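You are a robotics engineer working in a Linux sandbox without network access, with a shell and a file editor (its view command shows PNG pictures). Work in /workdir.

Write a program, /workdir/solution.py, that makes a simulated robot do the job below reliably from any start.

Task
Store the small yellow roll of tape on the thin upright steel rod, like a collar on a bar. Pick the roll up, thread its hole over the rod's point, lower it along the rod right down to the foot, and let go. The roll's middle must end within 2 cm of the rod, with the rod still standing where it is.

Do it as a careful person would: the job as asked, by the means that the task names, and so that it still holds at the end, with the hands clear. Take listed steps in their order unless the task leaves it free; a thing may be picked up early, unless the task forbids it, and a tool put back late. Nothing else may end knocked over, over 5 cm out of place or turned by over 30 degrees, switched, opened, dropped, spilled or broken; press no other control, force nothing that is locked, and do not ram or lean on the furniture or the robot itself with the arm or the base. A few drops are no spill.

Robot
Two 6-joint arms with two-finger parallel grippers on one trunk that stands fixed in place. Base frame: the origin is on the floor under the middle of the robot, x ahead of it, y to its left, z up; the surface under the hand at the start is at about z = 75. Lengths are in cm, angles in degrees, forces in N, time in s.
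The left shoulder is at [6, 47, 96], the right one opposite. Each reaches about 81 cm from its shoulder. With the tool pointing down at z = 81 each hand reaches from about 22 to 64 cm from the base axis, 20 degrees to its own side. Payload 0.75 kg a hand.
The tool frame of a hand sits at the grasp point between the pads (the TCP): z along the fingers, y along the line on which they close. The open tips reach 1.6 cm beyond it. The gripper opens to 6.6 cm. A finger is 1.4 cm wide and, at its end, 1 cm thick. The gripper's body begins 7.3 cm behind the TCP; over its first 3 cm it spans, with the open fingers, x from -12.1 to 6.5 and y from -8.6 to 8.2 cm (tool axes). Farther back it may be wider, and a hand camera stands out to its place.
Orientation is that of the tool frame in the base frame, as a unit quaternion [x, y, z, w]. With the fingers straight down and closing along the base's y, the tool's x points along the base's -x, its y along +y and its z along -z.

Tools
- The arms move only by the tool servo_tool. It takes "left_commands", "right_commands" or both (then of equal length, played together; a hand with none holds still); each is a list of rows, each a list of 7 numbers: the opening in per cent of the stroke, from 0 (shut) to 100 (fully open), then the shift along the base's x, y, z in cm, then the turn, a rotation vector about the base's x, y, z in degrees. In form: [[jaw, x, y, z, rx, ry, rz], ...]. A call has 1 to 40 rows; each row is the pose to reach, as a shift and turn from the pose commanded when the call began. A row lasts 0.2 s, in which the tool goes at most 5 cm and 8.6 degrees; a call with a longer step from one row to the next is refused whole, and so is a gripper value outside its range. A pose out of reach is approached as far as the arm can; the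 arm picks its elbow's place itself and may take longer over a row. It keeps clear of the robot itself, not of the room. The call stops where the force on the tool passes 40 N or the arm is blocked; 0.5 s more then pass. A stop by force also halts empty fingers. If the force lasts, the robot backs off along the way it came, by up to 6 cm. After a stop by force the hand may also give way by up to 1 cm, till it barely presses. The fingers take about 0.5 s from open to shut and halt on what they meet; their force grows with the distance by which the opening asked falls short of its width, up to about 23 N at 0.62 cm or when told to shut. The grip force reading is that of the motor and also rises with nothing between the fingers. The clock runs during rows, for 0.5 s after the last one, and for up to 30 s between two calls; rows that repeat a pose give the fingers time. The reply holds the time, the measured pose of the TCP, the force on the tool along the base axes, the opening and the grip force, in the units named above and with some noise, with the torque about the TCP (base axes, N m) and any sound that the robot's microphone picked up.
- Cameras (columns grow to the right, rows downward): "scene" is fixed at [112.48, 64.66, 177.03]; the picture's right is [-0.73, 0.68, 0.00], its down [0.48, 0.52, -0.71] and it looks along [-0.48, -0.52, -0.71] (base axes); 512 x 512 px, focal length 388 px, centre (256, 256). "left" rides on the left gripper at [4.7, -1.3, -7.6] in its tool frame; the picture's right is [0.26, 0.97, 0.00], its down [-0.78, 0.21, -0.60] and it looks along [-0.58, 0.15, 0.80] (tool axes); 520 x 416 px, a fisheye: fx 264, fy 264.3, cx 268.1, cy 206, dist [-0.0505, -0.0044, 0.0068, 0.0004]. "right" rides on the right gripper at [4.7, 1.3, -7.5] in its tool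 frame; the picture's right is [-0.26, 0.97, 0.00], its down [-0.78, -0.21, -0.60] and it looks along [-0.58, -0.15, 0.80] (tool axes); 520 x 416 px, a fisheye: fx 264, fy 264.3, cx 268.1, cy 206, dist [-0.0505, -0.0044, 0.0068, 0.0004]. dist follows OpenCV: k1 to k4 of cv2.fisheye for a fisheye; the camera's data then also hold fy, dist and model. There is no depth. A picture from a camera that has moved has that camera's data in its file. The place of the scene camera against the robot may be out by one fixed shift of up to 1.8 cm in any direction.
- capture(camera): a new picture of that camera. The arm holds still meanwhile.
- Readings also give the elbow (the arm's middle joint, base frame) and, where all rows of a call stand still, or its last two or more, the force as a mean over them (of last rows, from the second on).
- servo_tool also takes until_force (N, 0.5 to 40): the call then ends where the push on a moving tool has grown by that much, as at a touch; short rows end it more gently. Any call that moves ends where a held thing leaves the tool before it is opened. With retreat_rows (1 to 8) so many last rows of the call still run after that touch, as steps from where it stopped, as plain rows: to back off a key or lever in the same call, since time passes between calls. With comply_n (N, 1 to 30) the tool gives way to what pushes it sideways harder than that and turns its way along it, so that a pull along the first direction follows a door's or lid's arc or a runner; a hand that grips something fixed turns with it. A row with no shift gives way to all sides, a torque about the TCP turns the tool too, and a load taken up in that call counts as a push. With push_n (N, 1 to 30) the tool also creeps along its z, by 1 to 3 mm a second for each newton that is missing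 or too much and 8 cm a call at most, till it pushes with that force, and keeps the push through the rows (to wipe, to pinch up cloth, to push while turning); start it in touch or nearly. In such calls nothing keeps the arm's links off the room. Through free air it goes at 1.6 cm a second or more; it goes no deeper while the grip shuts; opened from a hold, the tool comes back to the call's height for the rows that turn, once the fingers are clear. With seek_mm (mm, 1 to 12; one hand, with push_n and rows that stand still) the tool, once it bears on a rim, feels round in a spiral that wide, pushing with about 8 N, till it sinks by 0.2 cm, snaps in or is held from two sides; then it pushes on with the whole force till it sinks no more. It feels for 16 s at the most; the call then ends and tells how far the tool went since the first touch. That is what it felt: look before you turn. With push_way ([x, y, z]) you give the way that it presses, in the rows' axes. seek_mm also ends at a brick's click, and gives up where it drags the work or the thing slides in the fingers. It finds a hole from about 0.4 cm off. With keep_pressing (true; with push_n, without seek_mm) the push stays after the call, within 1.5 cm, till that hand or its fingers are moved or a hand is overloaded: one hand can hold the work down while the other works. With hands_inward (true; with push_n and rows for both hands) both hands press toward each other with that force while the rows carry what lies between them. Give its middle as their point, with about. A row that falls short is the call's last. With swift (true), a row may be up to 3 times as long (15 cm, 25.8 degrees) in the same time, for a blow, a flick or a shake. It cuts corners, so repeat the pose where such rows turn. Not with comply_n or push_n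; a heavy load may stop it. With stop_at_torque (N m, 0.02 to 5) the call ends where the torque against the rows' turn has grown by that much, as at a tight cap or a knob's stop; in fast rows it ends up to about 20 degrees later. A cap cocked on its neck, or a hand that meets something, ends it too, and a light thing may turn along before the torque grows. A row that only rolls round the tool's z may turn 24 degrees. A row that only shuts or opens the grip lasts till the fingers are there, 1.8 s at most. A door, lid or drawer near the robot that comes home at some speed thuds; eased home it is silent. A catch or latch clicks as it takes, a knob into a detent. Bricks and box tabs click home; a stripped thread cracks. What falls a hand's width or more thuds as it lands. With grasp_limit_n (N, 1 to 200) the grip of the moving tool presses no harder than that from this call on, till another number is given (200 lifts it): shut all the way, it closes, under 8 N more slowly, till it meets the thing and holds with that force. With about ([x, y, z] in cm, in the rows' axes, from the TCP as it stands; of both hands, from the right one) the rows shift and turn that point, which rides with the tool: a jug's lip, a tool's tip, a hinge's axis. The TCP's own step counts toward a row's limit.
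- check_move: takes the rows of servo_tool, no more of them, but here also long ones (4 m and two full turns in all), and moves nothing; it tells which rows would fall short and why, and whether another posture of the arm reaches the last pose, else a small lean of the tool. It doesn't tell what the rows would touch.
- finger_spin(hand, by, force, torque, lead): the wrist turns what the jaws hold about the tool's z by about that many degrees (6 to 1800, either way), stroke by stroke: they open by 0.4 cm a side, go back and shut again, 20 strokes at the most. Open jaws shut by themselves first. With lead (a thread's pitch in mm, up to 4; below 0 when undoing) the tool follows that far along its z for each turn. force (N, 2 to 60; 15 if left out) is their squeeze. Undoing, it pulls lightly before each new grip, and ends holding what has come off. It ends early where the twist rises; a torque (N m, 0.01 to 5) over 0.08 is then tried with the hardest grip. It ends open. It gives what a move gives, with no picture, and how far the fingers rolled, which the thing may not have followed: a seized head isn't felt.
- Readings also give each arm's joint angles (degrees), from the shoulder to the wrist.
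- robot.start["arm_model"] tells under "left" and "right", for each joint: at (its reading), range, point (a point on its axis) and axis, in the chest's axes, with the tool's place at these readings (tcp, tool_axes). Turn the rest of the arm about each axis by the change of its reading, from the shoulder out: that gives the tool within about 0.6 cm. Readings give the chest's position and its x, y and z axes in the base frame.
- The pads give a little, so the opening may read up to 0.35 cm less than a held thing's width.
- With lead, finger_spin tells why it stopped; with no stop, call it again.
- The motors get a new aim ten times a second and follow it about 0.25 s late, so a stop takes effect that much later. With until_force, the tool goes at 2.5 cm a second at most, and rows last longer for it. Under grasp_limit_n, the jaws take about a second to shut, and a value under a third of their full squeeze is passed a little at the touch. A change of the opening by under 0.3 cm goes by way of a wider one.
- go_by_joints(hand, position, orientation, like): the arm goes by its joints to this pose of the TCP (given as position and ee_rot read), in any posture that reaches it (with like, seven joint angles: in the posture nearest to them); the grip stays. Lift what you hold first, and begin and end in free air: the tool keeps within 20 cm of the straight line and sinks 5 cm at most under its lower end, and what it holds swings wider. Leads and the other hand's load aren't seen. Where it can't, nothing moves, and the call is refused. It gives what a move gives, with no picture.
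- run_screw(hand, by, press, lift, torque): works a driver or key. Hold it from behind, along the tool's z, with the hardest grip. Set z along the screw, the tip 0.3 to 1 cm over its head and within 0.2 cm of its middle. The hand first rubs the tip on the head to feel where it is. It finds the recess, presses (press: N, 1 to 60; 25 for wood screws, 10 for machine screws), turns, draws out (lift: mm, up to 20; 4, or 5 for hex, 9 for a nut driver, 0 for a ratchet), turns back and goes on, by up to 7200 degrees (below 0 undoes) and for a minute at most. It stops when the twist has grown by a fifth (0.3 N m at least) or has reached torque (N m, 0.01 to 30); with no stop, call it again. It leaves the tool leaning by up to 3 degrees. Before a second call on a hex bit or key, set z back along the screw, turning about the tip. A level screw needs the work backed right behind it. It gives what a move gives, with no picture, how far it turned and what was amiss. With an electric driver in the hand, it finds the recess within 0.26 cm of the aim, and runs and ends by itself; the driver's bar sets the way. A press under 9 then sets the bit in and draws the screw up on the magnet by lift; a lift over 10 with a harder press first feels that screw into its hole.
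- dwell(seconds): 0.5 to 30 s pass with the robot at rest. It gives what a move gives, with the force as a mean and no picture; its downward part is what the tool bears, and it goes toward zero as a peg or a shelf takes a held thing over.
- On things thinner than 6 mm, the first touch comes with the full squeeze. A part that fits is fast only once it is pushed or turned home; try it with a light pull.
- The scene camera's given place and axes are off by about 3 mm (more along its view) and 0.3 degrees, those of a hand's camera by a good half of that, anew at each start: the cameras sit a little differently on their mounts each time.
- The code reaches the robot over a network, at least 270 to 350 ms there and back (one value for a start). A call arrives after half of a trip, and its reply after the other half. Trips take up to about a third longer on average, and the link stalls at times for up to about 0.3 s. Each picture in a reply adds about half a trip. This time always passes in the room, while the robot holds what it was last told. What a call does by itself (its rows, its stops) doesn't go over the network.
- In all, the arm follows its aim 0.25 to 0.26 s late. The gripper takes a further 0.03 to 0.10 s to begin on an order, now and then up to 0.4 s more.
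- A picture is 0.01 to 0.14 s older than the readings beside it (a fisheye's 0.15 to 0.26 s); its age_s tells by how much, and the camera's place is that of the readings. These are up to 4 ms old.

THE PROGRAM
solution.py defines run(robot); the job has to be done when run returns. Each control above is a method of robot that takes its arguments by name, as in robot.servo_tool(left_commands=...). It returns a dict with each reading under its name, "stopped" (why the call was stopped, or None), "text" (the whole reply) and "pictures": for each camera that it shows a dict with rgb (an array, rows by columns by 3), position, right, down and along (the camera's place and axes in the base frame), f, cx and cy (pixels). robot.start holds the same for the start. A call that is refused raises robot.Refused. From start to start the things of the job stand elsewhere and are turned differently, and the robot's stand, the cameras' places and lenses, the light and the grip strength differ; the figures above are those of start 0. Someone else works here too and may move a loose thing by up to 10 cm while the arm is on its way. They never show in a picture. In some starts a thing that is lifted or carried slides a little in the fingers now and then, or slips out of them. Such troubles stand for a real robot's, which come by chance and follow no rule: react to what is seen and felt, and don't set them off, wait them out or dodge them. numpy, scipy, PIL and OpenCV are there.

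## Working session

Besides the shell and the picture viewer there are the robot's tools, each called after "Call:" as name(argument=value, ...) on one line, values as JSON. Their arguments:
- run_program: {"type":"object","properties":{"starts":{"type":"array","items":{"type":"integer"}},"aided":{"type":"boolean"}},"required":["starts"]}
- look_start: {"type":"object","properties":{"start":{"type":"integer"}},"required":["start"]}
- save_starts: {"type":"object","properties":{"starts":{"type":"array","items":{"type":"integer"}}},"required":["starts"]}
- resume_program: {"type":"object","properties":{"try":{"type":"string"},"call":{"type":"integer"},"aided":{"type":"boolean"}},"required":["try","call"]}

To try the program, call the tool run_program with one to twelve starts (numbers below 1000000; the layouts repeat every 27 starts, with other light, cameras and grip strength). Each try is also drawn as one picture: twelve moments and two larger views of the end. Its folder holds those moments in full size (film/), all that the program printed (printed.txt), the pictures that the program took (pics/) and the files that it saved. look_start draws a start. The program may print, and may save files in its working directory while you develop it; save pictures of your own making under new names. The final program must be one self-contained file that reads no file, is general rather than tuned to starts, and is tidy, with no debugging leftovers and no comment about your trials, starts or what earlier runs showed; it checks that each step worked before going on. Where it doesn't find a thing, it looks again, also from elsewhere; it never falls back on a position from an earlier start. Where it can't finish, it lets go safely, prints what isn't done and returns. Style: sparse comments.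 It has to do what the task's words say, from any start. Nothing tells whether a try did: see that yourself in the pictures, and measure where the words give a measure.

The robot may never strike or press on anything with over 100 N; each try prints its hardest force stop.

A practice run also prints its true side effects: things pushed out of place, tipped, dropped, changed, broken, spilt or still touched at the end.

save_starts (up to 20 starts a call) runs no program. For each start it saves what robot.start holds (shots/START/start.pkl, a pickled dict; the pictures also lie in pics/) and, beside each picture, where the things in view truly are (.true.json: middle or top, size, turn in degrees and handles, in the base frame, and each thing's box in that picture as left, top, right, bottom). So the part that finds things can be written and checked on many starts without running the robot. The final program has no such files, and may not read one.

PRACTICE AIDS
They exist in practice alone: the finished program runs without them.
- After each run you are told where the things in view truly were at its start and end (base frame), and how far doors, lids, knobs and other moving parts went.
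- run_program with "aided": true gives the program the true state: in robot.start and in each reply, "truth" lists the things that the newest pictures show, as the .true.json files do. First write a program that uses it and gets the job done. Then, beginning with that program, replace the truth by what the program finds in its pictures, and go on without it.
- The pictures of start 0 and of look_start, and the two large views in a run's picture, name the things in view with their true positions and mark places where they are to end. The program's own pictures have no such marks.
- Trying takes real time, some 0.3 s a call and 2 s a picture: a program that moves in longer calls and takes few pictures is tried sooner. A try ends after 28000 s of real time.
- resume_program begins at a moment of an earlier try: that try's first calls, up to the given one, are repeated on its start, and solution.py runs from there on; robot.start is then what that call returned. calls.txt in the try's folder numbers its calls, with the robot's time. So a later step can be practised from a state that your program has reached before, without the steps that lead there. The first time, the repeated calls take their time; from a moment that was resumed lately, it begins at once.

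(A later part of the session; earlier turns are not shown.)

```bash
cd /workdir; cat runs/004_start18/debug.txt | cut -c1-200 | sed -n '1,200p' | tail -n +22; echo; sed -n '5,75p' runs/004_start9/debug.txt | cut -c1-170 | grep -v '  move'
```

```text
  roll Roll(centre=array([42.42, 14.32, 76.03]), axis=array([0., 0., 1.]), quality=np.float64(1.0))
station 2 miss -0.59 -0.17 -0.26
  move left t=31.5 cmd=[43.19 13.26 60.67] sw=0 lean=51.7 roll=1.7 lag=[-2.08  1.95 16.76] w=6.58 F=[-9.9, 7.1, 5.7] q=[ 42.  31.   0. 124.  -1. -18.  -1.]
  look left reg=False twist=[-0.07 -0.3  -1.79] shift=[0.18 0.04 0.07] fix=[-0.4  -0.12  0.2 ] tcp=[41.25 15.27 77.49]
  roll Roll(centre=array([42.44, 14.3 , 76.05]), axis=array([0., 0., 1.]), quality=np.float64(0.9583333333333334))
station 3 miss 0.03 -0.08 0.07
  move left t=33.6 cmd=[43.96 12.67 60.04] sw=0 lean=51.7 roll=1.7 lag=[-2.07  1.89 16.78] w=6.58 F=[-9.6, 6.9, 6.5] q=[ 42.  33.   0. 121.  -1. -18.  -1.]
  look left reg=False twist=[-0.07 -0.3  -1.79] shift=[0.18 0.04 0.07] fix=[-0.4  -0.12  0.2 ] tcp=[42.03 14.62 76.89]
  roll Roll(centre=array([42.44, 14.31, 76.05]), axis=array([0., 0., 1.]), quality=np.float64(0.9375))
station 4 miss 0.06 -0.05 0.02
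  jaw 0 6.09
  move left t=38.4 cmd=[43.96 12.67 64.04] sw=0 lean=51.7 roll=1.7 lag=[-2.04  1.95 15.25] w=6.09 F=[7.9, -8.4, -13.0] q=[ 42.  28.   0. 121.  -1. -11.  -1.]
  look left reg=True twist=[-0.03 -0.32 -1.85] shift=[0.07 0.1  0.06] fix=[-0.4  -0.12  0.2 ] tcp=[41.97 14.75 79.36]
  hold [0.21 0.01 0.94] 43.9 0.96
  move left t=43.4 cmd=[43.96 12.67 98.  ] sw=0 lean=51.7 roll=1.7 lag=[-1.3   1.33 14.9 ] w=6.09 F=[-0.5, -0.1, -10.3] q=[42.  0.  0. 86.  0. 52. -2.]
  move left t=45.2 cmd=[42.83 18.59 97.94] sw=0 lean=34.7 roll=1.8 lag=[-1.51  1.64 16.03] w=6.09 F=[-7.5, 5.4, -11.2] q=[37.  0.  0. 78.  1. 75. -3.]
  look left reg=True twist=[-0.01 -0.17 -1.79] shift=[ 0.14 -0.03  0.41] fix=[-0.4  -0.12  0.2 ] tcp=[ 41.41  20.19 114.37]
  hold [0.22 0.01 0.94] 44.0 0.97
  move left t=48.5 cmd=[47.96 27.25 97.59] sw=0 lean=34.8 roll=1.8 lag=[-1.52  1.65 16.26] w=6.09 F=[-4.0, 0.8, -3.0] q=[24.  0.  0. 78.  1. 75. -3.]
  look left reg=True twist=[-0.06 -0.16 -1.77] shift=[ 0.14 -0.05  0.47] fix=[-0.4  -0.12  0.2 ] tcp=[ 46.54  28.86 114.35]
  hold [0.22 0.01 0.94] 43.9 0.97
rod [53.18 18.26] [1.   0.94]
  move left t=53.0 cmd=[52.54 18.6  95.44] sw=0 lean=50.1 roll=1.7 lag=[-1.68  1.78 16.61] w=6.09 F=[-5.4, 3.5, -0.2] q=[30.  6.  0. 81.  1. 52. -3.]
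  move left t=58.0 cmd=[54.21 16.83 76.33] sw=0 lean=50.1 roll=1.7 lag=[-1.6   1.74 16.87] w=6.09 F=[2.3, -1.8, 6.8] q=[ 31.  18.   0. 101.   2.  18.  -4.]
  look left reg=True twist=[ 0.02 -0.16 -1.85] shift=[0.11 0.1  0.24] fix=[-0.4  -0.12  0.2 ] tcp=[52.66 18.66 93.41]
  hold [0.21 0.01 0.95] 43.9 0.96
hover 3.0 [-0.08  0.06 -0.01] [53.25 18.3 ] [0.98 0.94 0.57]
  move left t=61.3 cmd=[54.29 16.77 74.54] sw=0 lean=50.1 roll=1.9 lag=[-1.72  1.74 16.83] w=6.09 F=[2.7, -2.0, 6.4] q=[ 31.  20.   0. 102.   2.  16.  -4.]
  look left reg=True twist=[-0.01 -0.16 -1.87] shift=[0.14 0.07 0.24] fix=[-0.4  -0.12  0.2 ] tcp=[52.65 18.61 91.59]
  hold [0.21 0.01 0.95] 43.9 0.96
hover 1.2 [-0.11  0.02 -0.03] [53.27 18.29] [0.99 0.94 0.66]
  move left t=64.8 cmd=[54.4  16.75 70.87] sw=0 lean=50.1 roll=1.9 lag=[-1.76  1.7  16.82] w=6.09 F=[2.9, -2.3, 6.8] q=[ 31.  24.   0. 104.   4.  10.  -6.]
  look left reg=True twist=[ 0.01 -0.25 -1.81] shift=[0.07 0.12 0.19] fix=[-0.4  -0.12  0.2 ] tcp=[52.65 18.58 87.88]
  hold [0.21 0.01 0.94] 43.9 0.94
lower 87.15 [-0.2   0.05 -0.11]
  move left t=67.9 cmd=[54.51 16.76 66.52] sw=0 lean=50.0 roll=1.8 lag=[-1.71  1.59 16.97] w=6.09 F=[3.2, -0.4, 6.0] q=[ 31.  29.   0. 105.  11.   4. -13.]
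  look left reg=True twist=[-0.02 -0.22 -1.86] shift=[0.07 0.1  0.15] fix=[-0.4  -0.12  0.2 ] tcp=[52.81 18.49 83.63]
  hold [0.21 0.01 0.95] 43.9 0.91
lower 82.75 [-0.04 -0.04  0.04]
  move left t=70.5 cmd=[54.45 16.85 62.4 ] sw=0 lean=50.0 roll=1.8 lag=[-1.69  1.64 19.26] w=6.09 F=[3.0, 0.9, 5.0] q=[ 31.  32.   0. 105.  19.   1. -21.]
  look left reg=True twist=[ 0.02 -0.27 -1.8 ] shift=[0.1  0.24 0.13] fix=[-0.4  -0.12  0.2 ] tcp=[52.82 18.74 81.75]
  hold [0.21 0.01 0.95] 43.9 0.92
lower 78.75 [-0.03  0.21  2.16]
  move left t=72.9 cmd=[54.39 16.7  58.17] sw=0 lean=49.9 roll=1.8 lag=[-1.66  1.83 23.16] w=6.09 F=[0.6, 1.5, 5.2] q=[ 31.  32.   0. 105.  21.   1. -23.]
  look left reg=True twist=[-0.06 -0.24 -1.82] shift=[0.05 0.17 0.13] fix=[-0.4  -0.12  0.2 ] tcp=[52.73 18.74 81.4 ]
  hold [0.21 0.01 0.95] 43.8 0.92
lower 76.75 [-0.12  0.21  3.81]
  move left t=76.7 cmd=[54.39 16.7  54.26] sw=0 lean=49.9 roll=1.8 lag=[-1.78  1.76 23.39] w=6.09 F=[-6.5, 2.4, 8.8] q=[ 31.  37.   0. 105.  -3.  -5.   1.]
  move left t=78.0 cmd=[54.39 16.7  53.98] sw=0 lean=49.9 roll=1.8 lag=[-1.71  1.71 23.64] w=6.09 F=[-7.7, 3.0, 11.0] q=[ 31.  38.   0. 105.  -3.  -5.   1.]
  move left t=79.2 cmd=[54.39 16.7  53.72] sw=0 lean=49.9 roll=1.8 lag=[-1.63  1.65 23.88] w=6.09 F=[-6.7, 4.5, 13.2] q=[ 31.  38.   0. 105.  -3.  -6.   1.]
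  jaw 100 6.6
  move left t=84.0 cmd=[53.53 17.21 57.22] sw=0 lean=49.9 roll=1.8 lag=[-2.16  2.05 21.17] w=6.6 F=[11.1, -8.0, -11.6] q=[ 31.  34.   0. 108.  -8.  -3.   6.]
  move left t=86.0 cmd=[48.41 20.33 64.22] sw=0 lean=49.9 roll=1.8 lag=[-1.7   1.97 21.8 ] w=6.6 F=[11.7, -8.1, -8.8] q=[ 31.  16.   0. 121.  -6.   2.   4.]
  look left reg=True twist=[-0.11 -0.29 -1.9 ] shift=[ 0.13 -0.04  0.13] fix=[-0.4  -0.12  0.2 ] tcp=[46.75 22.28 86.15]
end Roll(centre=array([53.15, 18.17, 76.98]), axis=array([0., 0., 1.]), quality=np.float64(0.9791666666666666)) [53.27 18.29]
  move left t=90.5 cmd=[48.41 20.33 98.  ] sw=0 lean=49.9 roll=1.8 lag=[-1.63  1.77 22.82] w=6.6 F=[-12.6, 7.4, -14.2] q=[31.  0.  0. 71.  0. 67. -2.]
  move left t=93.1 cmd=[ 27.87  40.04 103.87] sw=0 lean=34.7 roll=1.8 lag=[-0.89  1.56 22.69] w=6.6 F=[1.7, -2.3, -8.9] q=[ 13. -30.   0.  79.   2. 105.  -5.]
  move right t=94.4 cmd=[ 28.05 -40.14 103.88] sw=0 lean=33.7 roll=-0.2 lag=[-0.01  0.12  0.73] w=6.59 F=[-0.5, -2.5, -4.0] q=[ 16. -48.   0. 136.   2.  57.  -2.]

  look left reg=True twist=[-0.42 -1.81  0.5 ] shift=[-0.13  0.49  0.64] fix=[-0.21  0.07  0.05] tcp=[ 27.96  40.1  104.51]
  look right reg=True twist=[-0.86  2.29  2.71] shift=[-0.33  0.33 -0.38] fix=[-0.21 -0.01 -0.01] tcp=[ 27.63 -39.06 104.02]
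survey rod None [1.   0.05 0.37] roll [39.6   7.46 75.95] blue [56. -8.]
  look left reg=True twist=[-0.32 -2.    0.49] shift=[-0.3   0.19  0.48] fix=[-0.21  0.07  0.04] tcp=[ 23.79  22.03 104.04]
survey rod [63.02 14.  ] [1.   0.04 0.37 0.75] roll [39.6   7.47 75.95] blue [56. -8.]
plans [(0, np.float64(3.4), 2.2), (0, np.float64(4.7), np.float64(2.16)), (0, np.float64(11.2), np.float64(2.12)), (0, -inf, -inf)]
  look left reg=True twist=[-0.16 -1.97  0.62] shift=[-0.39  0.19  0.49] fix=[-0.21  0.07  0.04] tcp=[34.43 13.79 98.27]
  look left reg=True twist=[ 0.64 -2.03  0.77] shift=[-0.8   0.2   0.58] fix=[-0.21  0.07  0.04] tcp=[34.25 13.26 85.77]
  roll Roll(centre=array([39.63,  7.58, 76.1 ]), axis=array([0., 0., 1.]), quality=np.float64(1.0))
station 0 miss -0.23 -0.44 0.85
  look left reg=True twist=[ 0.62 -1.95  0.55] shift=[-0.89  0.22  0.6 ] fix=[-0.21  0.07  0.04] tcp=[35.93 11.94 79.15]
  roll Roll(centre=array([39.58,  7.59, 76.07]), axis=array([0., 0., 1.]), quality=np.float64(1.0))
station 1 miss -0.52 0.03 -0.75
  look left reg=False twist=[ 0.62 -1.95  0.55] shift=[-0.89  0.22  0.6 ] fix=[-0.21  0.07  0.04] tcp=[37.62  9.86 78.43]
  roll Roll(centre=array([39.59,  7.61, 76.07]), axis=array([0., 0., 1.]), quality=np.float64(0.9895833333333334))
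station 2 miss -0.03 -0.04 0.14
  look left reg=False twist=[ 0.62 -1.95  0.55] shift=[-0.89  0.22  0.6 ] fix=[-0.21  0.07  0.04] tcp=[38.61  8.77 77.41]
  roll Roll(centre=array([39.61,  7.61, 76.07]), axis=array([0., 0., 1.]), quality=np.float64(0.9583333333333334))
station 3 miss 0.03 -0.02 -0.04
  look left reg=False twist=[ 0.62 -1.95  0.55] shift=[-0.89  0.22  0.6 ] fix=[-0.21  0.07  0.04] tcp=[39.23  7.99 76.95]
  roll Roll(centre=array([39.6 ,  7.59, 76.1 ]), axis=array([0., 0., 1.]), quality=np.float64(0.9166666666666666))
station 4 miss 0.02 -0.03 0.03
  jaw 0 6.08
  look left reg=True twist=[ 0.44 -2.    0.61] shift=[-0.87  0.14  0.59] fix=[-0.21  0.07  0.04] tcp=[39.15  8.09 79.24]
  hold [0.33 0.01 0.94] 52.2 0.96
  look left reg=True twist=[ 0.61 -2.    0.71] shift=[-0.53  0.26  0.61] fix=[-0.21  0.07  0.04] tcp=[39.57  7.85 89.32]
  hold [0.34 0.01 0.93] 52.2 0.97
  look left reg=True twist=[ 0.75 -1.93  0.65] shift=[-0.52  0.25  0.68] fix=[-0.21  0.07  0.04] tcp=[40.    8.23 89.43]
  hold [0.34 0.01 0.93] 52.2 0.97
rod [61.11 13.97] [0.9 0.9]
  look left reg=True twist=[ 0.93 -1.94  0.53] shift=[-0.84 -0.07  0.61] fix=[-0.21  0.07  0.04] tcp=[60.16 13.62 93.32]
  hold [0.33 0.   0.94] 52.1 0.92
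hover 3.0 [-0.44 -0.64 -0.16] [61.06 13.98] [ 0.9   0.9  -0.03]
  look left reg=True twist=[ 0.02 -2.19  0.4 ] shift=[-0.77  0.21  0.61] fix=[-0.21  0.07  0.04] tcp=[26.06  4.21 83.24]
  look left reg=True twist=[ 0.1  -2.11  0.39] shift=[-0.78  0.25  0.66] fix=[-0.21  0.07  0.04] tcp=[26.05  4.24 83.17]
  hold [0.32 0.02 0.96] 52.2 0.94
lower 77.95 [-17.54 -14.32   4.5 ]
  look left reg=True twist=[ 0.12 -2.12  0.41] shift=[-0.8   0.27  0.66] fix=[-0.21  0.07  0.04] tcp=[26.01  4.3  83.13]
  hold [0.32 0.02 0.95] 52.2 0.93
lower 75.95 [-17.58 -14.26   6.45]
  jaw 100 6.61
  look left reg=True twist=[-1.94  1.16  0.09] shift=[-0.37  1.31 -0.56] fix=[-0.21  0.07  0.04] tcp=[-10.8    1.8  129.68]
  look right reg=True twist=[-1.05  2.24  2.66] shift=[-0.37  0.36 -0.38] fix=[-0.2  -0.01 -0.01] tcp=[ 27.75 -39.94 104.51]
survey rod None [1.   0.   0.31] roll [28.97  3.03 75.95] blue [56. -8.]
  look left reg=True twist=[-1.95  1.17  0.05] shift=[-0.34  1.28 -0.52] fix=[-0.21  0.07  0.04] tcp=[-10.81   1.77 129.73]
```

```bash
cd /workdir && ls && wc -l src/*.py && cat src/b_arm.py
```

```text
build.sh
debug.txt
dev.py
pics
runs
shots
solution.py
src
start0
summ.py
t1.py
t2.py
t3.py
t4.py
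t5.py
t6.py
t7.py
t8.py
t9.py
  348 src/a_see.py
  196 src/b_arm.py
  361 src/c_job.py
    8 src/z_debug.py
  913 total


# ---------------------------------------------------------------- the arms

# swing is the hand's heading measured from the line shoulder-TCP, lean its angle from straight down.
Pose = namedtuple("Pose", "tcp swing lean roll")

LEAN = 52.0
GRIP = np.array([0.3, 0.0, 0.95])
TRAVEL_Z = 98.0
LINK, HAND = 30.3, 20.0
FINGER_TIP_Z, FINGER_CORNER_X = 1.6, 0.6
TRUNK_X, TRUNK_Z = 18.0, 83.5

# The open hand as boxes in the tool's axes: x from, x to, half width in y, z from, z to.
HAND_BOXES = np.array([
    [-1.0, 0.9, 4.6, 0.0, 1.6], [-1.5, 1.2, 5.8, -2.0, 0.0], [-2.0, 1.6, 7.2, -4.0, -2.0],
    [-3.0, 2.5, 8.4, -7.3, -4.0], [-5.0, 6.5, 8.6, -10.5, -7.3], [-12.1, 0.0, 3.5, -13.5, -7.3],
    [-6.0, 4.0, 3.5, -23.0, -10.5]])


def heading(R):
    return unit(np.cross(R[:, 1], UP))


def up_in_tool(lean):
    return np.array([-np.sin(np.radians(lean)), 0, -np.cos(np.radians(lean))])


class Arm:
    """One arm. cmd is the pose it was told; tcp and R are where its tool truly is."""

    def __init__(self, robot, side, grid):
        self.robot, self.side, self.grid = robot, side, grid
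        start = robot.start
        self.shoulder = np.add(start["chest position"], start["arm_model"][side]["point"][1])
        self.twist, self.shift, self.registered = np.eye(3), np.zeros(3), False
        self.jaw = 100.0
        self.read(start)
        view = View(start["pictures"][side])
        self.mount_R, self.mount_at = self.R.T @ view.R, self.R.T @ (view.C - self.tcp)
        self.mount_fix, self.tip_samples = np.zeros(3), []
        ahead = heading(self.R)
        swing = np.degrees(np.arctan2(ahead[1], ahead[0])) - self.bearing(self.tcp)
        self.cmd, self.cmd_R = Pose(self.tcp, swing, angle_between(self.R[:, 2], -UP), 0.0), self.R

    def read(self, reply):
        self.tcp = np.array(reply[self.side + "_position"]) + self.shift
        self.R = Rotation.from_quat(reply[self.side + "_ee_rot"]).as_matrix() @ self.twist
        self.width = reply[self.side + "_gripper_width"]

    def bearing(self, point):
        return np.degrees(np.arctan2(point[1] - self.shoulder[1], point[0] - self.shoulder[0]))

    def axes(self, pose):
        angles = [self.bearing(pose.tcp) + pose.swing, 180 - pose.lean, pose.roll]
        return Rotation.from_euler("ZYZ", angles, degrees=True).as_matrix()

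    def pose_for(self, tcp, swing, lean):
        """The command that leaves the hand truly at this lean, with its fingers side by side."""
        up = self.twist @ up_in_tool(lean)
        return Pose(tcp - self.shift, swing, np.degrees(np.arccos(-up[2])), np.degrees(np.arctan2(up[1], -up[0])))

    def tcp_for(self, centre, grip, swing, lean, back=0.0, up=0.0):
        """The TCP that brings the point grip of the hand to centre, or stands back and up from there."""
        tcp = centre
        for _ in range(3):
            R = self.axes(self.pose_for(tcp, swing, lean)) @ self.twist
            tcp = centre - R @ grip - back * heading(R) + up * UP
        return tcp

    def move(self, goal, speed=4.0, **options):
        """Returns False if the robot stopped on the way."""
        def between(k):
            return Pose(*[a + k * (b - a) for a, b in zip(self.cmd, goal)])

        ks = np.linspace(0, 1, 41)
        turns = Rotation.from_matrix([self.axes(between(k)) for k in ks])
        effort = np.maximum(np.degrees((turns[1:] * turns[:-1].inv()).magnitude()) / (1.6 * max(speed, 2)),
                            np.linalg.norm(goal.tcp - self.cmd.tcp) / 40 / speed + 1e-6)
        effort = np.r_[0, np.cumsum(effort)]
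        marks = np.linspace(0, effort[-1], int(np.ceil(effort[-1])) + 1)[1:]
        path = [between(k) for k in np.interp(marks, effort, ks)] + [goal]
        for first in range(0, len(path), 40):
            part = path[first:first + 40]
            rows = [[self.jaw, *(p.tcp - self.cmd.tcp),
                     *Rotation.from_matrix(self.axes(p) @ self.cmd_R.T).as_rotvec(degrees=True)] for p in part]
            reply = self.robot.servo_tool(**{self.side + "_commands": np.array(rows).tolist()}, **options)
            self.read(reply)
            if reply["stopped"]:
                print(f"{self.side} arm stopped: {reply['stopped']}")
                here = self.tcp - self.shift
                nearest = min([self.cmd] + part, key=lambda p: np.linalg.norm(p.tcp - here))
                self.cmd = nearest._replace(tcp=here)
            else:
                self.cmd = part[-1]
            self.cmd_R = self.axes(self.cmd)
            debug(f"  move {self.side} t={reply['t']} cmd={self.cmd.tcp} sw={self.cmd.swing:.0f} lean={self.cmd.lean:.1f} roll={self.cmd.roll:.1f} lag={self.tcp - self.shift - self.cmd.tcp} w={self.width} F={reply[self.side + '_ft_force']} q={np.round(reply[self.side + '_joint angles'])}")
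            if reply["stopped"]:
                return False
        return True

    def go(self, tcp, swing, lean, speed=4.0):
        return self.move(self.pose_for(tcp, swing, lean), speed)

    def creep(self, tcp, lean, speed=1.0, **options):
        """Moves by what is missing to tcp, so that the arm's present lag cancels out."""
        goal = self.pose_for(tcp, self.cmd.swing, lean)._replace(tcp=self.cmd.tcp + tcp - self.tcp)
        return self.move(goal, speed, **options)

    def shift_by(self, step, speed=2.0):
        return self.move(self.cmd._replace(tcp=self.cmd.tcp + step), speed)

    def set_jaw(self, opening):
        self.jaw = opening
        self.read(self.robot.servo_tool(**{self.side + "_commands": [[opening, 0, 0, 0, 0, 0, 0]] * 5}))
        debug("  jaw", opening, self.width)

    def holds(self):
        return self.jaw == 0 and abs(self.width - 2 * ROLL_R + 0.15) < 0.5

    def travel_lean(self, point):
        return float(np.interp(np.linalg.norm((point - self.shoulder)[:2]), [58, 70], [35, LEAN]))

    def rise(self):
        self.shift_by(max(TRAVEL_Z - self.cmd.tcp[2], 0) * UP, 3.0)
        return self.tcp[2] > TABLE + ROD_H + 4.5

    def travel(self, point, swing=0.0, z=TRAVEL_Z):
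        point = at_height(point, z)
        if self.cmd.tcp[2] < TRAVEL_Z - 2 and not self.rise():
            return False
        return self.go(point, swing, self.travel_lean(point), 3.0 if self.jaw == 0 else 4.0)

    def park(self):
        return self.travel([28, np.sign(self.shoulder[1]) * 40], z=104)

    def look(self, picture=None):
        """A picture with its pose corrected; the arm's own corrections are renewed from it."""
        view = View(picture or self.robot.capture(camera=self.side)["pictures"][self.side])
        read_R = view.R @ self.mount_R.T
        read_tcp = view.C - read_R @ self.mount_at
        if self.width > 6.5 and read_tcp[2] > TABLE + 7:
            self.calibrate_fingers(view, read_tcp, read_R)
        mount = self.mount_at + self.mount_fix
        view.R = read_R @ self.twist @ self.mount_R
        view.C = read_tcp + self.shift + read_R @ self.twist @ mount
        view.registered = view.C[2] > TABLE + 5 and (
            self.registered and self.grid.register(view, 3, 0.8)
            or view.C[2] > TABLE + 9 and self.grid.register(view, 9, 2.5))
        self.R = view.R @ self.mount_R.T
        self.tcp = view.C - self.R @ mount
        self.twist, self.shift = read_R.T @ self.R, self.tcp - read_tcp
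        self.registered |= view.registered
        debug(f"  look {self.side} reg={view.registered} twist={Rotation.from_matrix(self.twist).as_rotvec(degrees=True)} shift={self.shift} fix={self.mount_fix} tcp={self.tcp}")
        return view

    def calibrate_fingers(self, view, tcp, R):
        """Corrects the camera's place on the hand from where the open fingertips show."""
        shifts = span(0.6, 0.01)

        def edge(points, outward):
            line = points + shifts[:, None, None] * np.array(outward)
            colours = sample(view.rgb, view.project(tcp + line @ R.T))
            slope = np.linalg.norm(ndimage.gaussian_filter1d(colours, 4, axis=0, order=1), axis=2)
            return shifts[np.sqrt(slope).mean(1).argmax()]

        half, out = self.width / 2, np.linspace(0.3, 0.9, 9)
        ends = [edge(lattice(np.linspace(-0.15, 0.45, 9), [s * half], [FINGER_TIP_Z]), [0, 1, 0]) for s in (-1, 1)]
        sides = [edge(np.c_[FINGER_CORNER_X - 0.22 * out, s * (half + out), np.full(9, FINGER_TIP_Z)], [1, 0, 0])
                 for s in (-1, 1)]
        middle = np.array([FINGER_CORNER_X, 0, FINGER_TIP_Z])
        seen = middle + [np.mean(sides), np.mean(ends), 0] - self.mount_at
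        scale = self.width / (self.width + ends[1] - ends[0])
        self.tip_samples.append(middle - scale * seen - self.mount_at)
        self.mount_fix = np.median(self.tip_samples, 0).clip(-0.4, 0.4)

    def clearance(self, tcp, swing, obstacles):
        """Room left round the leaning hand and forearm at this TCP; -inf if out of reach."""
        R = self.axes(Pose(tcp, swing, LEAN, 0.0))
        wrist = tcp - HAND * R[:, 2]
        reach = wrist - self.shoulder
        length, outward = np.linalg.norm(reach), unit(at_height(reach, 0))
        if not 20 < length < 57:
            return -np.inf
        rise = np.arccos(length / 2 / LINK) + np.arcsin(reach[2] / length)
        elbow = self.shoulder + LINK * (np.cos(rise) * outward + np.sin(rise) * UP)
        if angle_between(wrist - elbow, R[:, 2]) > 100:
            return -np.inf
        x0, x1, y, z0, z1 = HAND_BOXES.T
        low, high = np.stack([x0, -y, z0], 1), np.stack([x1, y, z1], 1)
        local = ((obstacles - tcp) @ R)[:, None]
        outside = np.maximum(low - local, local - high)
        hand = np.linalg.norm(outside.clip(0), axis=2) + outside.max(2).clip(None, 0)
        forearm = np.linalg.norm(obstacles[:, None] - np.linspace(wrist, elbow, 12), axis=2) - 3.5
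        return min(hand.min(), forearm.min())
```

```bash
cd /workdir && cat src/c_job.py src/z_debug.py build.sh
```

```text
# ---------------------------------------------------------------- the job

Plan = namedtuple("Plan", "arm swing room merit")

# Stations on the way to the roll, as (back, up) from the grip. The later ones lie on one
# line, so that no joint turns back and friction keeps the arm's lag the same.
APPROACH = [(7.0, 8.0), (4.6, 3.0), (2.4, 1.4), (1.0, 0.55), (0.0, 0.0)]
SWINGS = [0] + [s * a for a in range(25, 126, 10) for s in (-1, 1)]
MIN_ROOM = 0.7


class Retry(Exception):
    """A step didn't work out; the job goes on from a fresh look."""


class Stuck(Exception):
    """The job can't be finished."""


class Job:
    def __init__(self, robot):
        self.robot = robot
        self.grid = self.map_table()
        self.arms = [Arm(robot, side, self.grid) for side in ("left", "right")]
        self.roll = self.rod = self.blue = None
        for arm in self.arms:
            arm.look(robot.start["pictures"][arm.side])
        # The scene camera's place is less sure than the arms': move the map to agree with them.
        known = [arm for arm in self.arms if arm.registered]
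        self.scene_shift = -at_height(np.mean([a.shift for a in known], 0), 0) if known else np.zeros(3)
        self.grid.origin = self.grid.origin + self.scene_shift[:2]
        self.scene_pose = (self.scene_pose[0], self.scene_pose[1] + self.scene_shift)
        for arm in known:
            arm.shift, arm.tcp = arm.shift + self.scene_shift, arm.tcp + self.scene_shift

    def map_table(self):
        picture = self.robot.start["pictures"]["scene"]
        for _ in range(3):
            view = View(picture)
            holes = find_holes(view)
            if len(holes) >= 9:
                grid = Grid(holes)
                if grid.register(view, 1.5, 2.5):
                    self.scene_pose = (view.R, view.C)
                    return grid
            picture = self.robot.capture(camera="scene")["pictures"]["scene"]
        raise Stuck("the table top isn't recognised")

    def scene(self):
        view = View(self.robot.capture(camera="scene")["pictures"]["scene"])
        view.R, view.C = self.scene_pose
        return view

    # ------------------------------------------------------------ looking

    def survey(self):
        """Finds both rolls and the rod, from more places if the first pictures don't do."""
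        for arm in self.arms:
            if not arm.park():
                raise Retry("an arm can't be parked")
        views = [self.scene()] + [v for v in [arm.look() for arm in self.arms] if v.registered]
        lookouts = [(arm, [x, y * np.sign(arm.shoulder[1])])
                    for x, y in ((24, 22), (40, 18), (45, 40), (16, 20)) for arm in self.arms]
        while not self.read_table(views):
            if not lookouts:
                raise Stuck("the yellow roll isn't to be seen" if self.roll is None else "the rod isn't to be seen")
            arm, point = lookouts.pop(0)
            arm.travel(point, z=104)
            views += [v for v in [arm.look()] if v.registered]
            views[0] = self.scene()
            arm.park()

    def read_table(self, views):
        xs, ys = np.arange(15, 85, 0.3), np.arange(-60, 60, 0.3)
        places = lattice(xs, ys)
        total = sum(ndimage.maximum_filter(rod_score(v, places).reshape(len(xs), -1), 3) for v in views)
        self.rod, scores = locate_rod(views, places[total.argmax()], 1.0, 0.1)
        if (scores > 0.4).sum() < 2 or scores.sum() < 1.1:
            self.rod = None
        self.blue = None
        self.update_blue(views)
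        self.roll = next((c for c in map(self.spot_roll, views) if c is not None), None)
        debug("survey rod", self.rod, scores, "roll", self.roll, "blue", self.blue)
        return self.rod is not None and self.roll is not None

    def update_blue(self, views):
        place, score = max(map(find_blue_roll, views), key=lambda found: found[1])
        if score > (0.1 if self.blue is None else 0.13):
            self.blue = place

    @staticmethod
    def spot_roll(view):
        pixel = yellow_patch(view)
        return None if pixel is None else view.meet(view.rays(pixel), TABLE + ROLL_H / 2)

    def measure_roll(self, view, expected):
        fitter = RollFitter(view)
        roll = fitter.lying(expected)
        if roll.quality < 0.6:
            spot = self.spot_roll(view)
            if spot is not None:
                roll = max(roll, fitter.lying(spot), key=lambda r: r.quality)
        debug("  roll", roll)
        if roll.quality < 0.45:
            raise Retry("the roll isn't lying where it was")
        return roll.centre

    def measure_hold(self, arm, view, grip, lean):
        """Where the held roll is in the hand, and the lean of the hand that makes it level."""
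        if not arm.holds():
            raise Retry("the roll slipped out")
        roll = RollFitter(view).held(arm.tcp, arm.R, grip, lean)
        grip, axis = arm.R.T @ (roll.centre - arm.tcp), arm.R.T @ roll.axis
        lean = np.degrees(np.arctan2(-axis[0], -axis[2]))
        debug("  hold", grip, round(lean, 1), round(roll.quality, 2))
        return grip, lean, roll.quality

    # ------------------------------------------------------------ planning

    def obstacles(self, with_rod=True):
        circle = turn(np.arange(0, 360, 10)[:, None] * UP)[:, :2, 0]
        points = [lattice([TRUNK_X - 6, TRUNK_X - 3, TRUNK_X], np.arange(-60, 61, 1.5), [TRUNK_Z - 4, TRUNK_Z])]
        if self.blue is not None:
            points += [at_height(self.blue + r * circle, TABLE + h)
                       for r, h in ((BLUE_R, BLUE_H), (BLUE_R, 1.0), (BLUE_R / 2, BLUE_H))]
        if with_rod:
            points += [at_height(self.rod + r * circle[::3], TABLE + h)
                       for r, h in [(FOOT_R, FOOT_H)] + [(ROD_R, h) for h in np.linspace(1, ROD_H, 11)]]
        return np.vstack(points)

    def room(self, arm, centre, swing, with_rod=True):
        """The least clearance of the hand on its way to and from a roll at centre."""
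        obstacles = self.obstacles(with_rod)
        R = arm.axes(Pose(centre, swing, LEAN, 0.0))
        stations = APPROACH[:3] + [(0, 0), (0, 4), (0, 9), (0, 15), (0, 21), (7, 14)]
        room = np.inf
        for back, up in stations:
            room = min(room, arm.clearance(centre - R @ GRIP - back * heading(R) + up * UP, swing, obstacles))
            if room < 0:
                break
        return room

    def plan(self, arm, centre, with_rod=True):
        plans = []
        stretch = max(np.linalg.norm((centre - arm.shoulder)[:2]) - 62, 0)
        for swing in SWINGS:
            room = self.room(arm, centre, swing, with_rod)
            merit = min(room, 2.2) - 0.008 * abs(swing) - 0.3 * (swing != 0) - 0.02 * stretch
            plans.append(Plan(arm, swing, room, merit if room >= MIN_ROOM else -np.inf))
            if room >= 2.2:
                break
        return max(plans, key=lambda p: p.merit)

    def foot(self):
        return at_height(self.rod, TABLE + FOOT_H + ROLL_H / 2)

    def free_spot(self, giver, taker):
        """A place on the table where one arm can put the roll down and the other take it up."""
        spots = at_height(lattice(np.arange(32, 50, 3.0), np.arange(-18, 19, 3.0)), TABLE + ROLL_H / 2)

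        def merit(spot):
            reach = max(np.linalg.norm((spot - arm.shoulder)[:2]) for arm in (giver, taker))
            return min(self.room(giver, spot, 0), self.room(taker, spot, 0), 4) - 0.05 * reach

        spot = max(spots, key=merit)
        return spot if min(self.plan(arm, spot).merit for arm in (giver, taker)) > -np.inf else None

    def check_way(self, arm, centre, swing, with_rod=True):
        room = self.room(arm, centre, swing, with_rod)
        if room < MIN_ROOM - 0.4:
            raise Retry("something stands in the hand's way")

    # ------------------------------------------------------------ steps

    def pick(self, arm, swing):
        centre = self.roll
        first = arm.tcp_for(centre, GRIP, swing, LEAN, *APPROACH[0])
        if not arm.travel(first, swing):
            raise Retry("the way to the roll is blocked")
        arm.look()
        scene = self.scene()
        self.update_blue([scene])
        seen = self.spot_roll(scene)
        if seen is not None and np.linalg.norm(seen - centre) > 3:
            raise Retry("the roll has been moved")
        self.check_way(arm, centre, swing)
        if not arm.go(arm.tcp_for(centre, GRIP, swing, LEAN, *APPROACH[0]), swing, LEAN, 3.0):
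            raise Retry("the way down to the roll is blocked")
        station = 0
        for _ in range(len(APPROACH) + 5):
            expected, centre = centre, self.measure_roll(arm.look(), centre)
            if np.linalg.norm(centre - expected) > (2.5 if station == 0 else 1.2):
                raise Retry("the roll has been moved")
            self.check_way(arm, centre, swing)
            miss = arm.tcp - arm.tcp_for(centre, GRIP, swing, LEAN, *APPROACH[station])
            ahead, aside, above = miss @ heading(arm.R), miss @ arm.R[:, 1], miss[2]
            debug(f"station {station} miss {ahead:.2f} {aside:.2f} {above:.2f}")
            if station == len(APPROACH) - 1:
                if -0.3 < ahead < 0.55 and above < 0.3:
                    break
            elif station < 2 or abs(aside) < 0.35:
                station += 1
            if not arm.creep(arm.tcp_for(centre, GRIP, swing, LEAN, *APPROACH[station]), LEAN):
                raise Retry("the fingers met something")
        else:
            raise Retry("the fingers don't get round the roll")
        arm.set_jaw(0)
        if not arm.holds():
            raise Retry("the fingers missed the roll")
        arm.shift_by(4 * UP, 1.0)
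        return self.checked_hold(arm, arm.look(), GRIP, LEAN)

    def checked_hold(self, arm, view, grip, lean):
        grip, lean, quality = self.measure_hold(arm, view, grip, lean)
        self.grip, self.lean = grip, lean
        if quality < 0.35 or abs(lean - LEAN) > 14 or not -0.3 < grip[2] < 1.9:
            raise Retry("the roll sits badly in the fingers")
        return grip, lean

    def lower(self, arm, place, heights, on_rod):
        """Lowers the held roll over place through the heights of its middle, and then until it rests."""
        for height in heights:
            lean = self.working_lean()
            tcp = arm.tcp_for(at_height(place, height), self.grip, arm.cmd.swing, lean)
            if not arm.creep(tcp, lean):
                raise Retry("the roll met something on the way down")
            grip, lean, quality = self.measure_hold(arm, arm.look(), self.grip, self.lean)
            if quality > 0.35:
                self.grip, self.lean = grip, lean
            debug("lower", height, arm.tcp + arm.R @ self.grip - at_height(place, height))
        for _ in range(3):
            gap = (arm.tcp + arm.R @ self.grip)[2] - heights[-1]
            if gap < 0.1 or not arm.shift_by(-(gap + 0.1) * UP, 0.5):
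                break

    def working_lean(self):
        """The lean that holds the roll about level and keeps the rod's point off the hand's body."""
        least = np.degrees(np.arccos((self.grip[2] + 6.7) / (ROD_H - FOOT_H - ROLL_H / 2)))
        return float(np.clip(max(self.lean, least), 49, 56))

    def let_go(self, arm):
        arm.set_jaw(100)
        back = -heading(arm.R)
        arm.shift_by(3.5 * UP + 1.0 * back, 0.8)
        arm.shift_by(7 * UP + 6 * back)

    def put_down(self, arm, spot, swing):
        spot = at_height(spot, TABLE + ROLL_H / 2)
        arm.travel(arm.tcp_for(spot, self.grip, swing, LEAN), swing)
        if not arm.holds():
            raise Retry("the roll slipped out")
        arm.go(arm.tcp_for(spot, self.grip, swing, LEAN, up=8), swing, LEAN, 2.0)
        arm.look()
        self.lower(arm, spot, spot[2] + np.array([2.0, 0.0]), False)
        self.let_go(arm)

    def sight_rod(self, arm, swing):
        """Places the rod from two pictures taken to its left and right."""
        views = []
        stand = arm.tcp_for(self.foot(), self.grip, swing, LEAN, back=8)
        across = np.cross(UP, unit(at_height(self.foot() - stand, 0)))
        for side in sorted((-5, 5), key=lambda s: np.linalg.norm(stand + s * across - arm.tcp)):
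            arm.travel(stand + side * across, swing)
            view = arm.look()
            self.checked_hold(arm, view, self.grip, self.lean)
            views.append(view)
        rod, scores = locate_rod(views, self.rod, 3.0, 0.1)
        debug("rod", rod, scores)
        if scores.min() < 0.25 or not all(v.registered for v in views):
            raise Retry("the rod isn't where it was")
        self.rod = rod
        return views

    def thread(self, arm, swing):
        views = self.sight_rod(arm, swing)
        self.update_blue([self.scene()])
        self.check_way(arm, self.foot(), swing, with_rod=False)
        level = TABLE + ROD_H + ROLL_H / 2

        def tcp_at(height):
            return arm.tcp_for(at_height(self.rod, height), self.grip, swing, self.working_lean())

        arm.go(tcp_at(level + 5.5), swing, self.working_lean(), 2.0)
        for gap in (3.0, 1.2, 0.8, 0.8):
            arm.creep(tcp_at(level + gap), self.working_lean())
            view = arm.look()
            self.checked_hold(arm, view, self.grip, self.lean)
            self.rod, scores = locate_rod(views + [view], self.rod, 0.6, 0.05)
            miss = arm.tcp - tcp_at(level + gap)
            debug("hover", gap, miss, self.rod, scores)
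            if scores[-1] < 0.1:
                raise Retry("the rod isn't under the roll")
            if gap < 2 and np.linalg.norm(miss[:2]) < 0.4:
                break
        else:
            raise Retry("the roll doesn't come over the rod's point")
        rest = self.foot()[2]
        self.lower(arm, self.rod, [level - 2.5, rest + 6, rest + 2, rest], True)
        self.let_go(arm)

    def on_rod(self, arm):
        fitter = RollFitter(arm.look())
        roll = fitter.lying(self.foot())
        debug("end", roll, self.rod)
        return roll.quality > 0.4 and np.linalg.norm(roll.centre[:2] - self.rod) < ROLL_HOLE_R

    def attempt(self):
        self.survey()
        if np.linalg.norm(self.roll[:2] - self.rod) < ROLL_HOLE_R + 0.4:
            return True
        picks = [self.plan(arm, self.roll) for arm in self.arms]
        threads = [self.plan(arm, self.foot(), with_rod=False) for arm in self.arms]
        debug("plans", [(p.swing, round(p.room, 1), round(p.merit, 2)) for p in picks + threads])
        pick, thread = max(zip(picks, threads), key=lambda pair: pair[0].merit + pair[1].merit)
        if pick.merit + thread.merit > -np.inf:
            self.pick(pick.arm, pick.swing)
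            self.thread(thread.arm, thread.swing)
            return self.on_rod(thread.arm)
        pick, thread = max(picks, key=lambda p: p.merit), max(threads, key=lambda p: p.merit)
        spot = self.free_spot(pick.arm, thread.arm) if pick.merit + thread.merit > -np.inf else None
        if spot is None:
            raise Stuck("the roll or the rod is out of reach")
        debug("relay at", spot)
        self.pick(pick.arm, pick.swing)
        self.put_down(pick.arm, spot, self.plan(pick.arm, spot).swing)
        return False

    def recover(self):
        for arm in self.arms:
            if arm.holds():
                spot = self.free_spot(arm, arm)
                self.put_down(arm, spot, self.plan(arm, spot).swing)
            elif arm.jaw == 0:
                arm.set_jaw(100)
            if arm.tcp[2] < TABLE + 5:
                arm.shift_by(4 * UP - 2 * heading(arm.R), 1.0)

    def work(self):
        for _ in range(8):
            try:
                self.recover()
                if self.attempt():
                    return
            except Retry as reason:
                print("trying again:", reason)
        raise Stuck("too many tries")


def run(robot):
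    job = None
    try:
        job = Job(robot)
        job.work()
        print("done: the roll lies on the rod's foot")
    except (Stuck, robot.Refused) as reason:
        print("not done, the roll isn't on the rod:", reason)
    if job:
        for arm in job.arms:
            arm.park()


np.set_printoptions(precision=2, suppress=True, linewidth=220)
_fh = open("debug.txt", "w")


def debug(*a):
    print(*a, file=_fh, flush=True)
cat src/a_see.py src/b_arm.py src/c_job.py src/z_debug.py > solution.py
```

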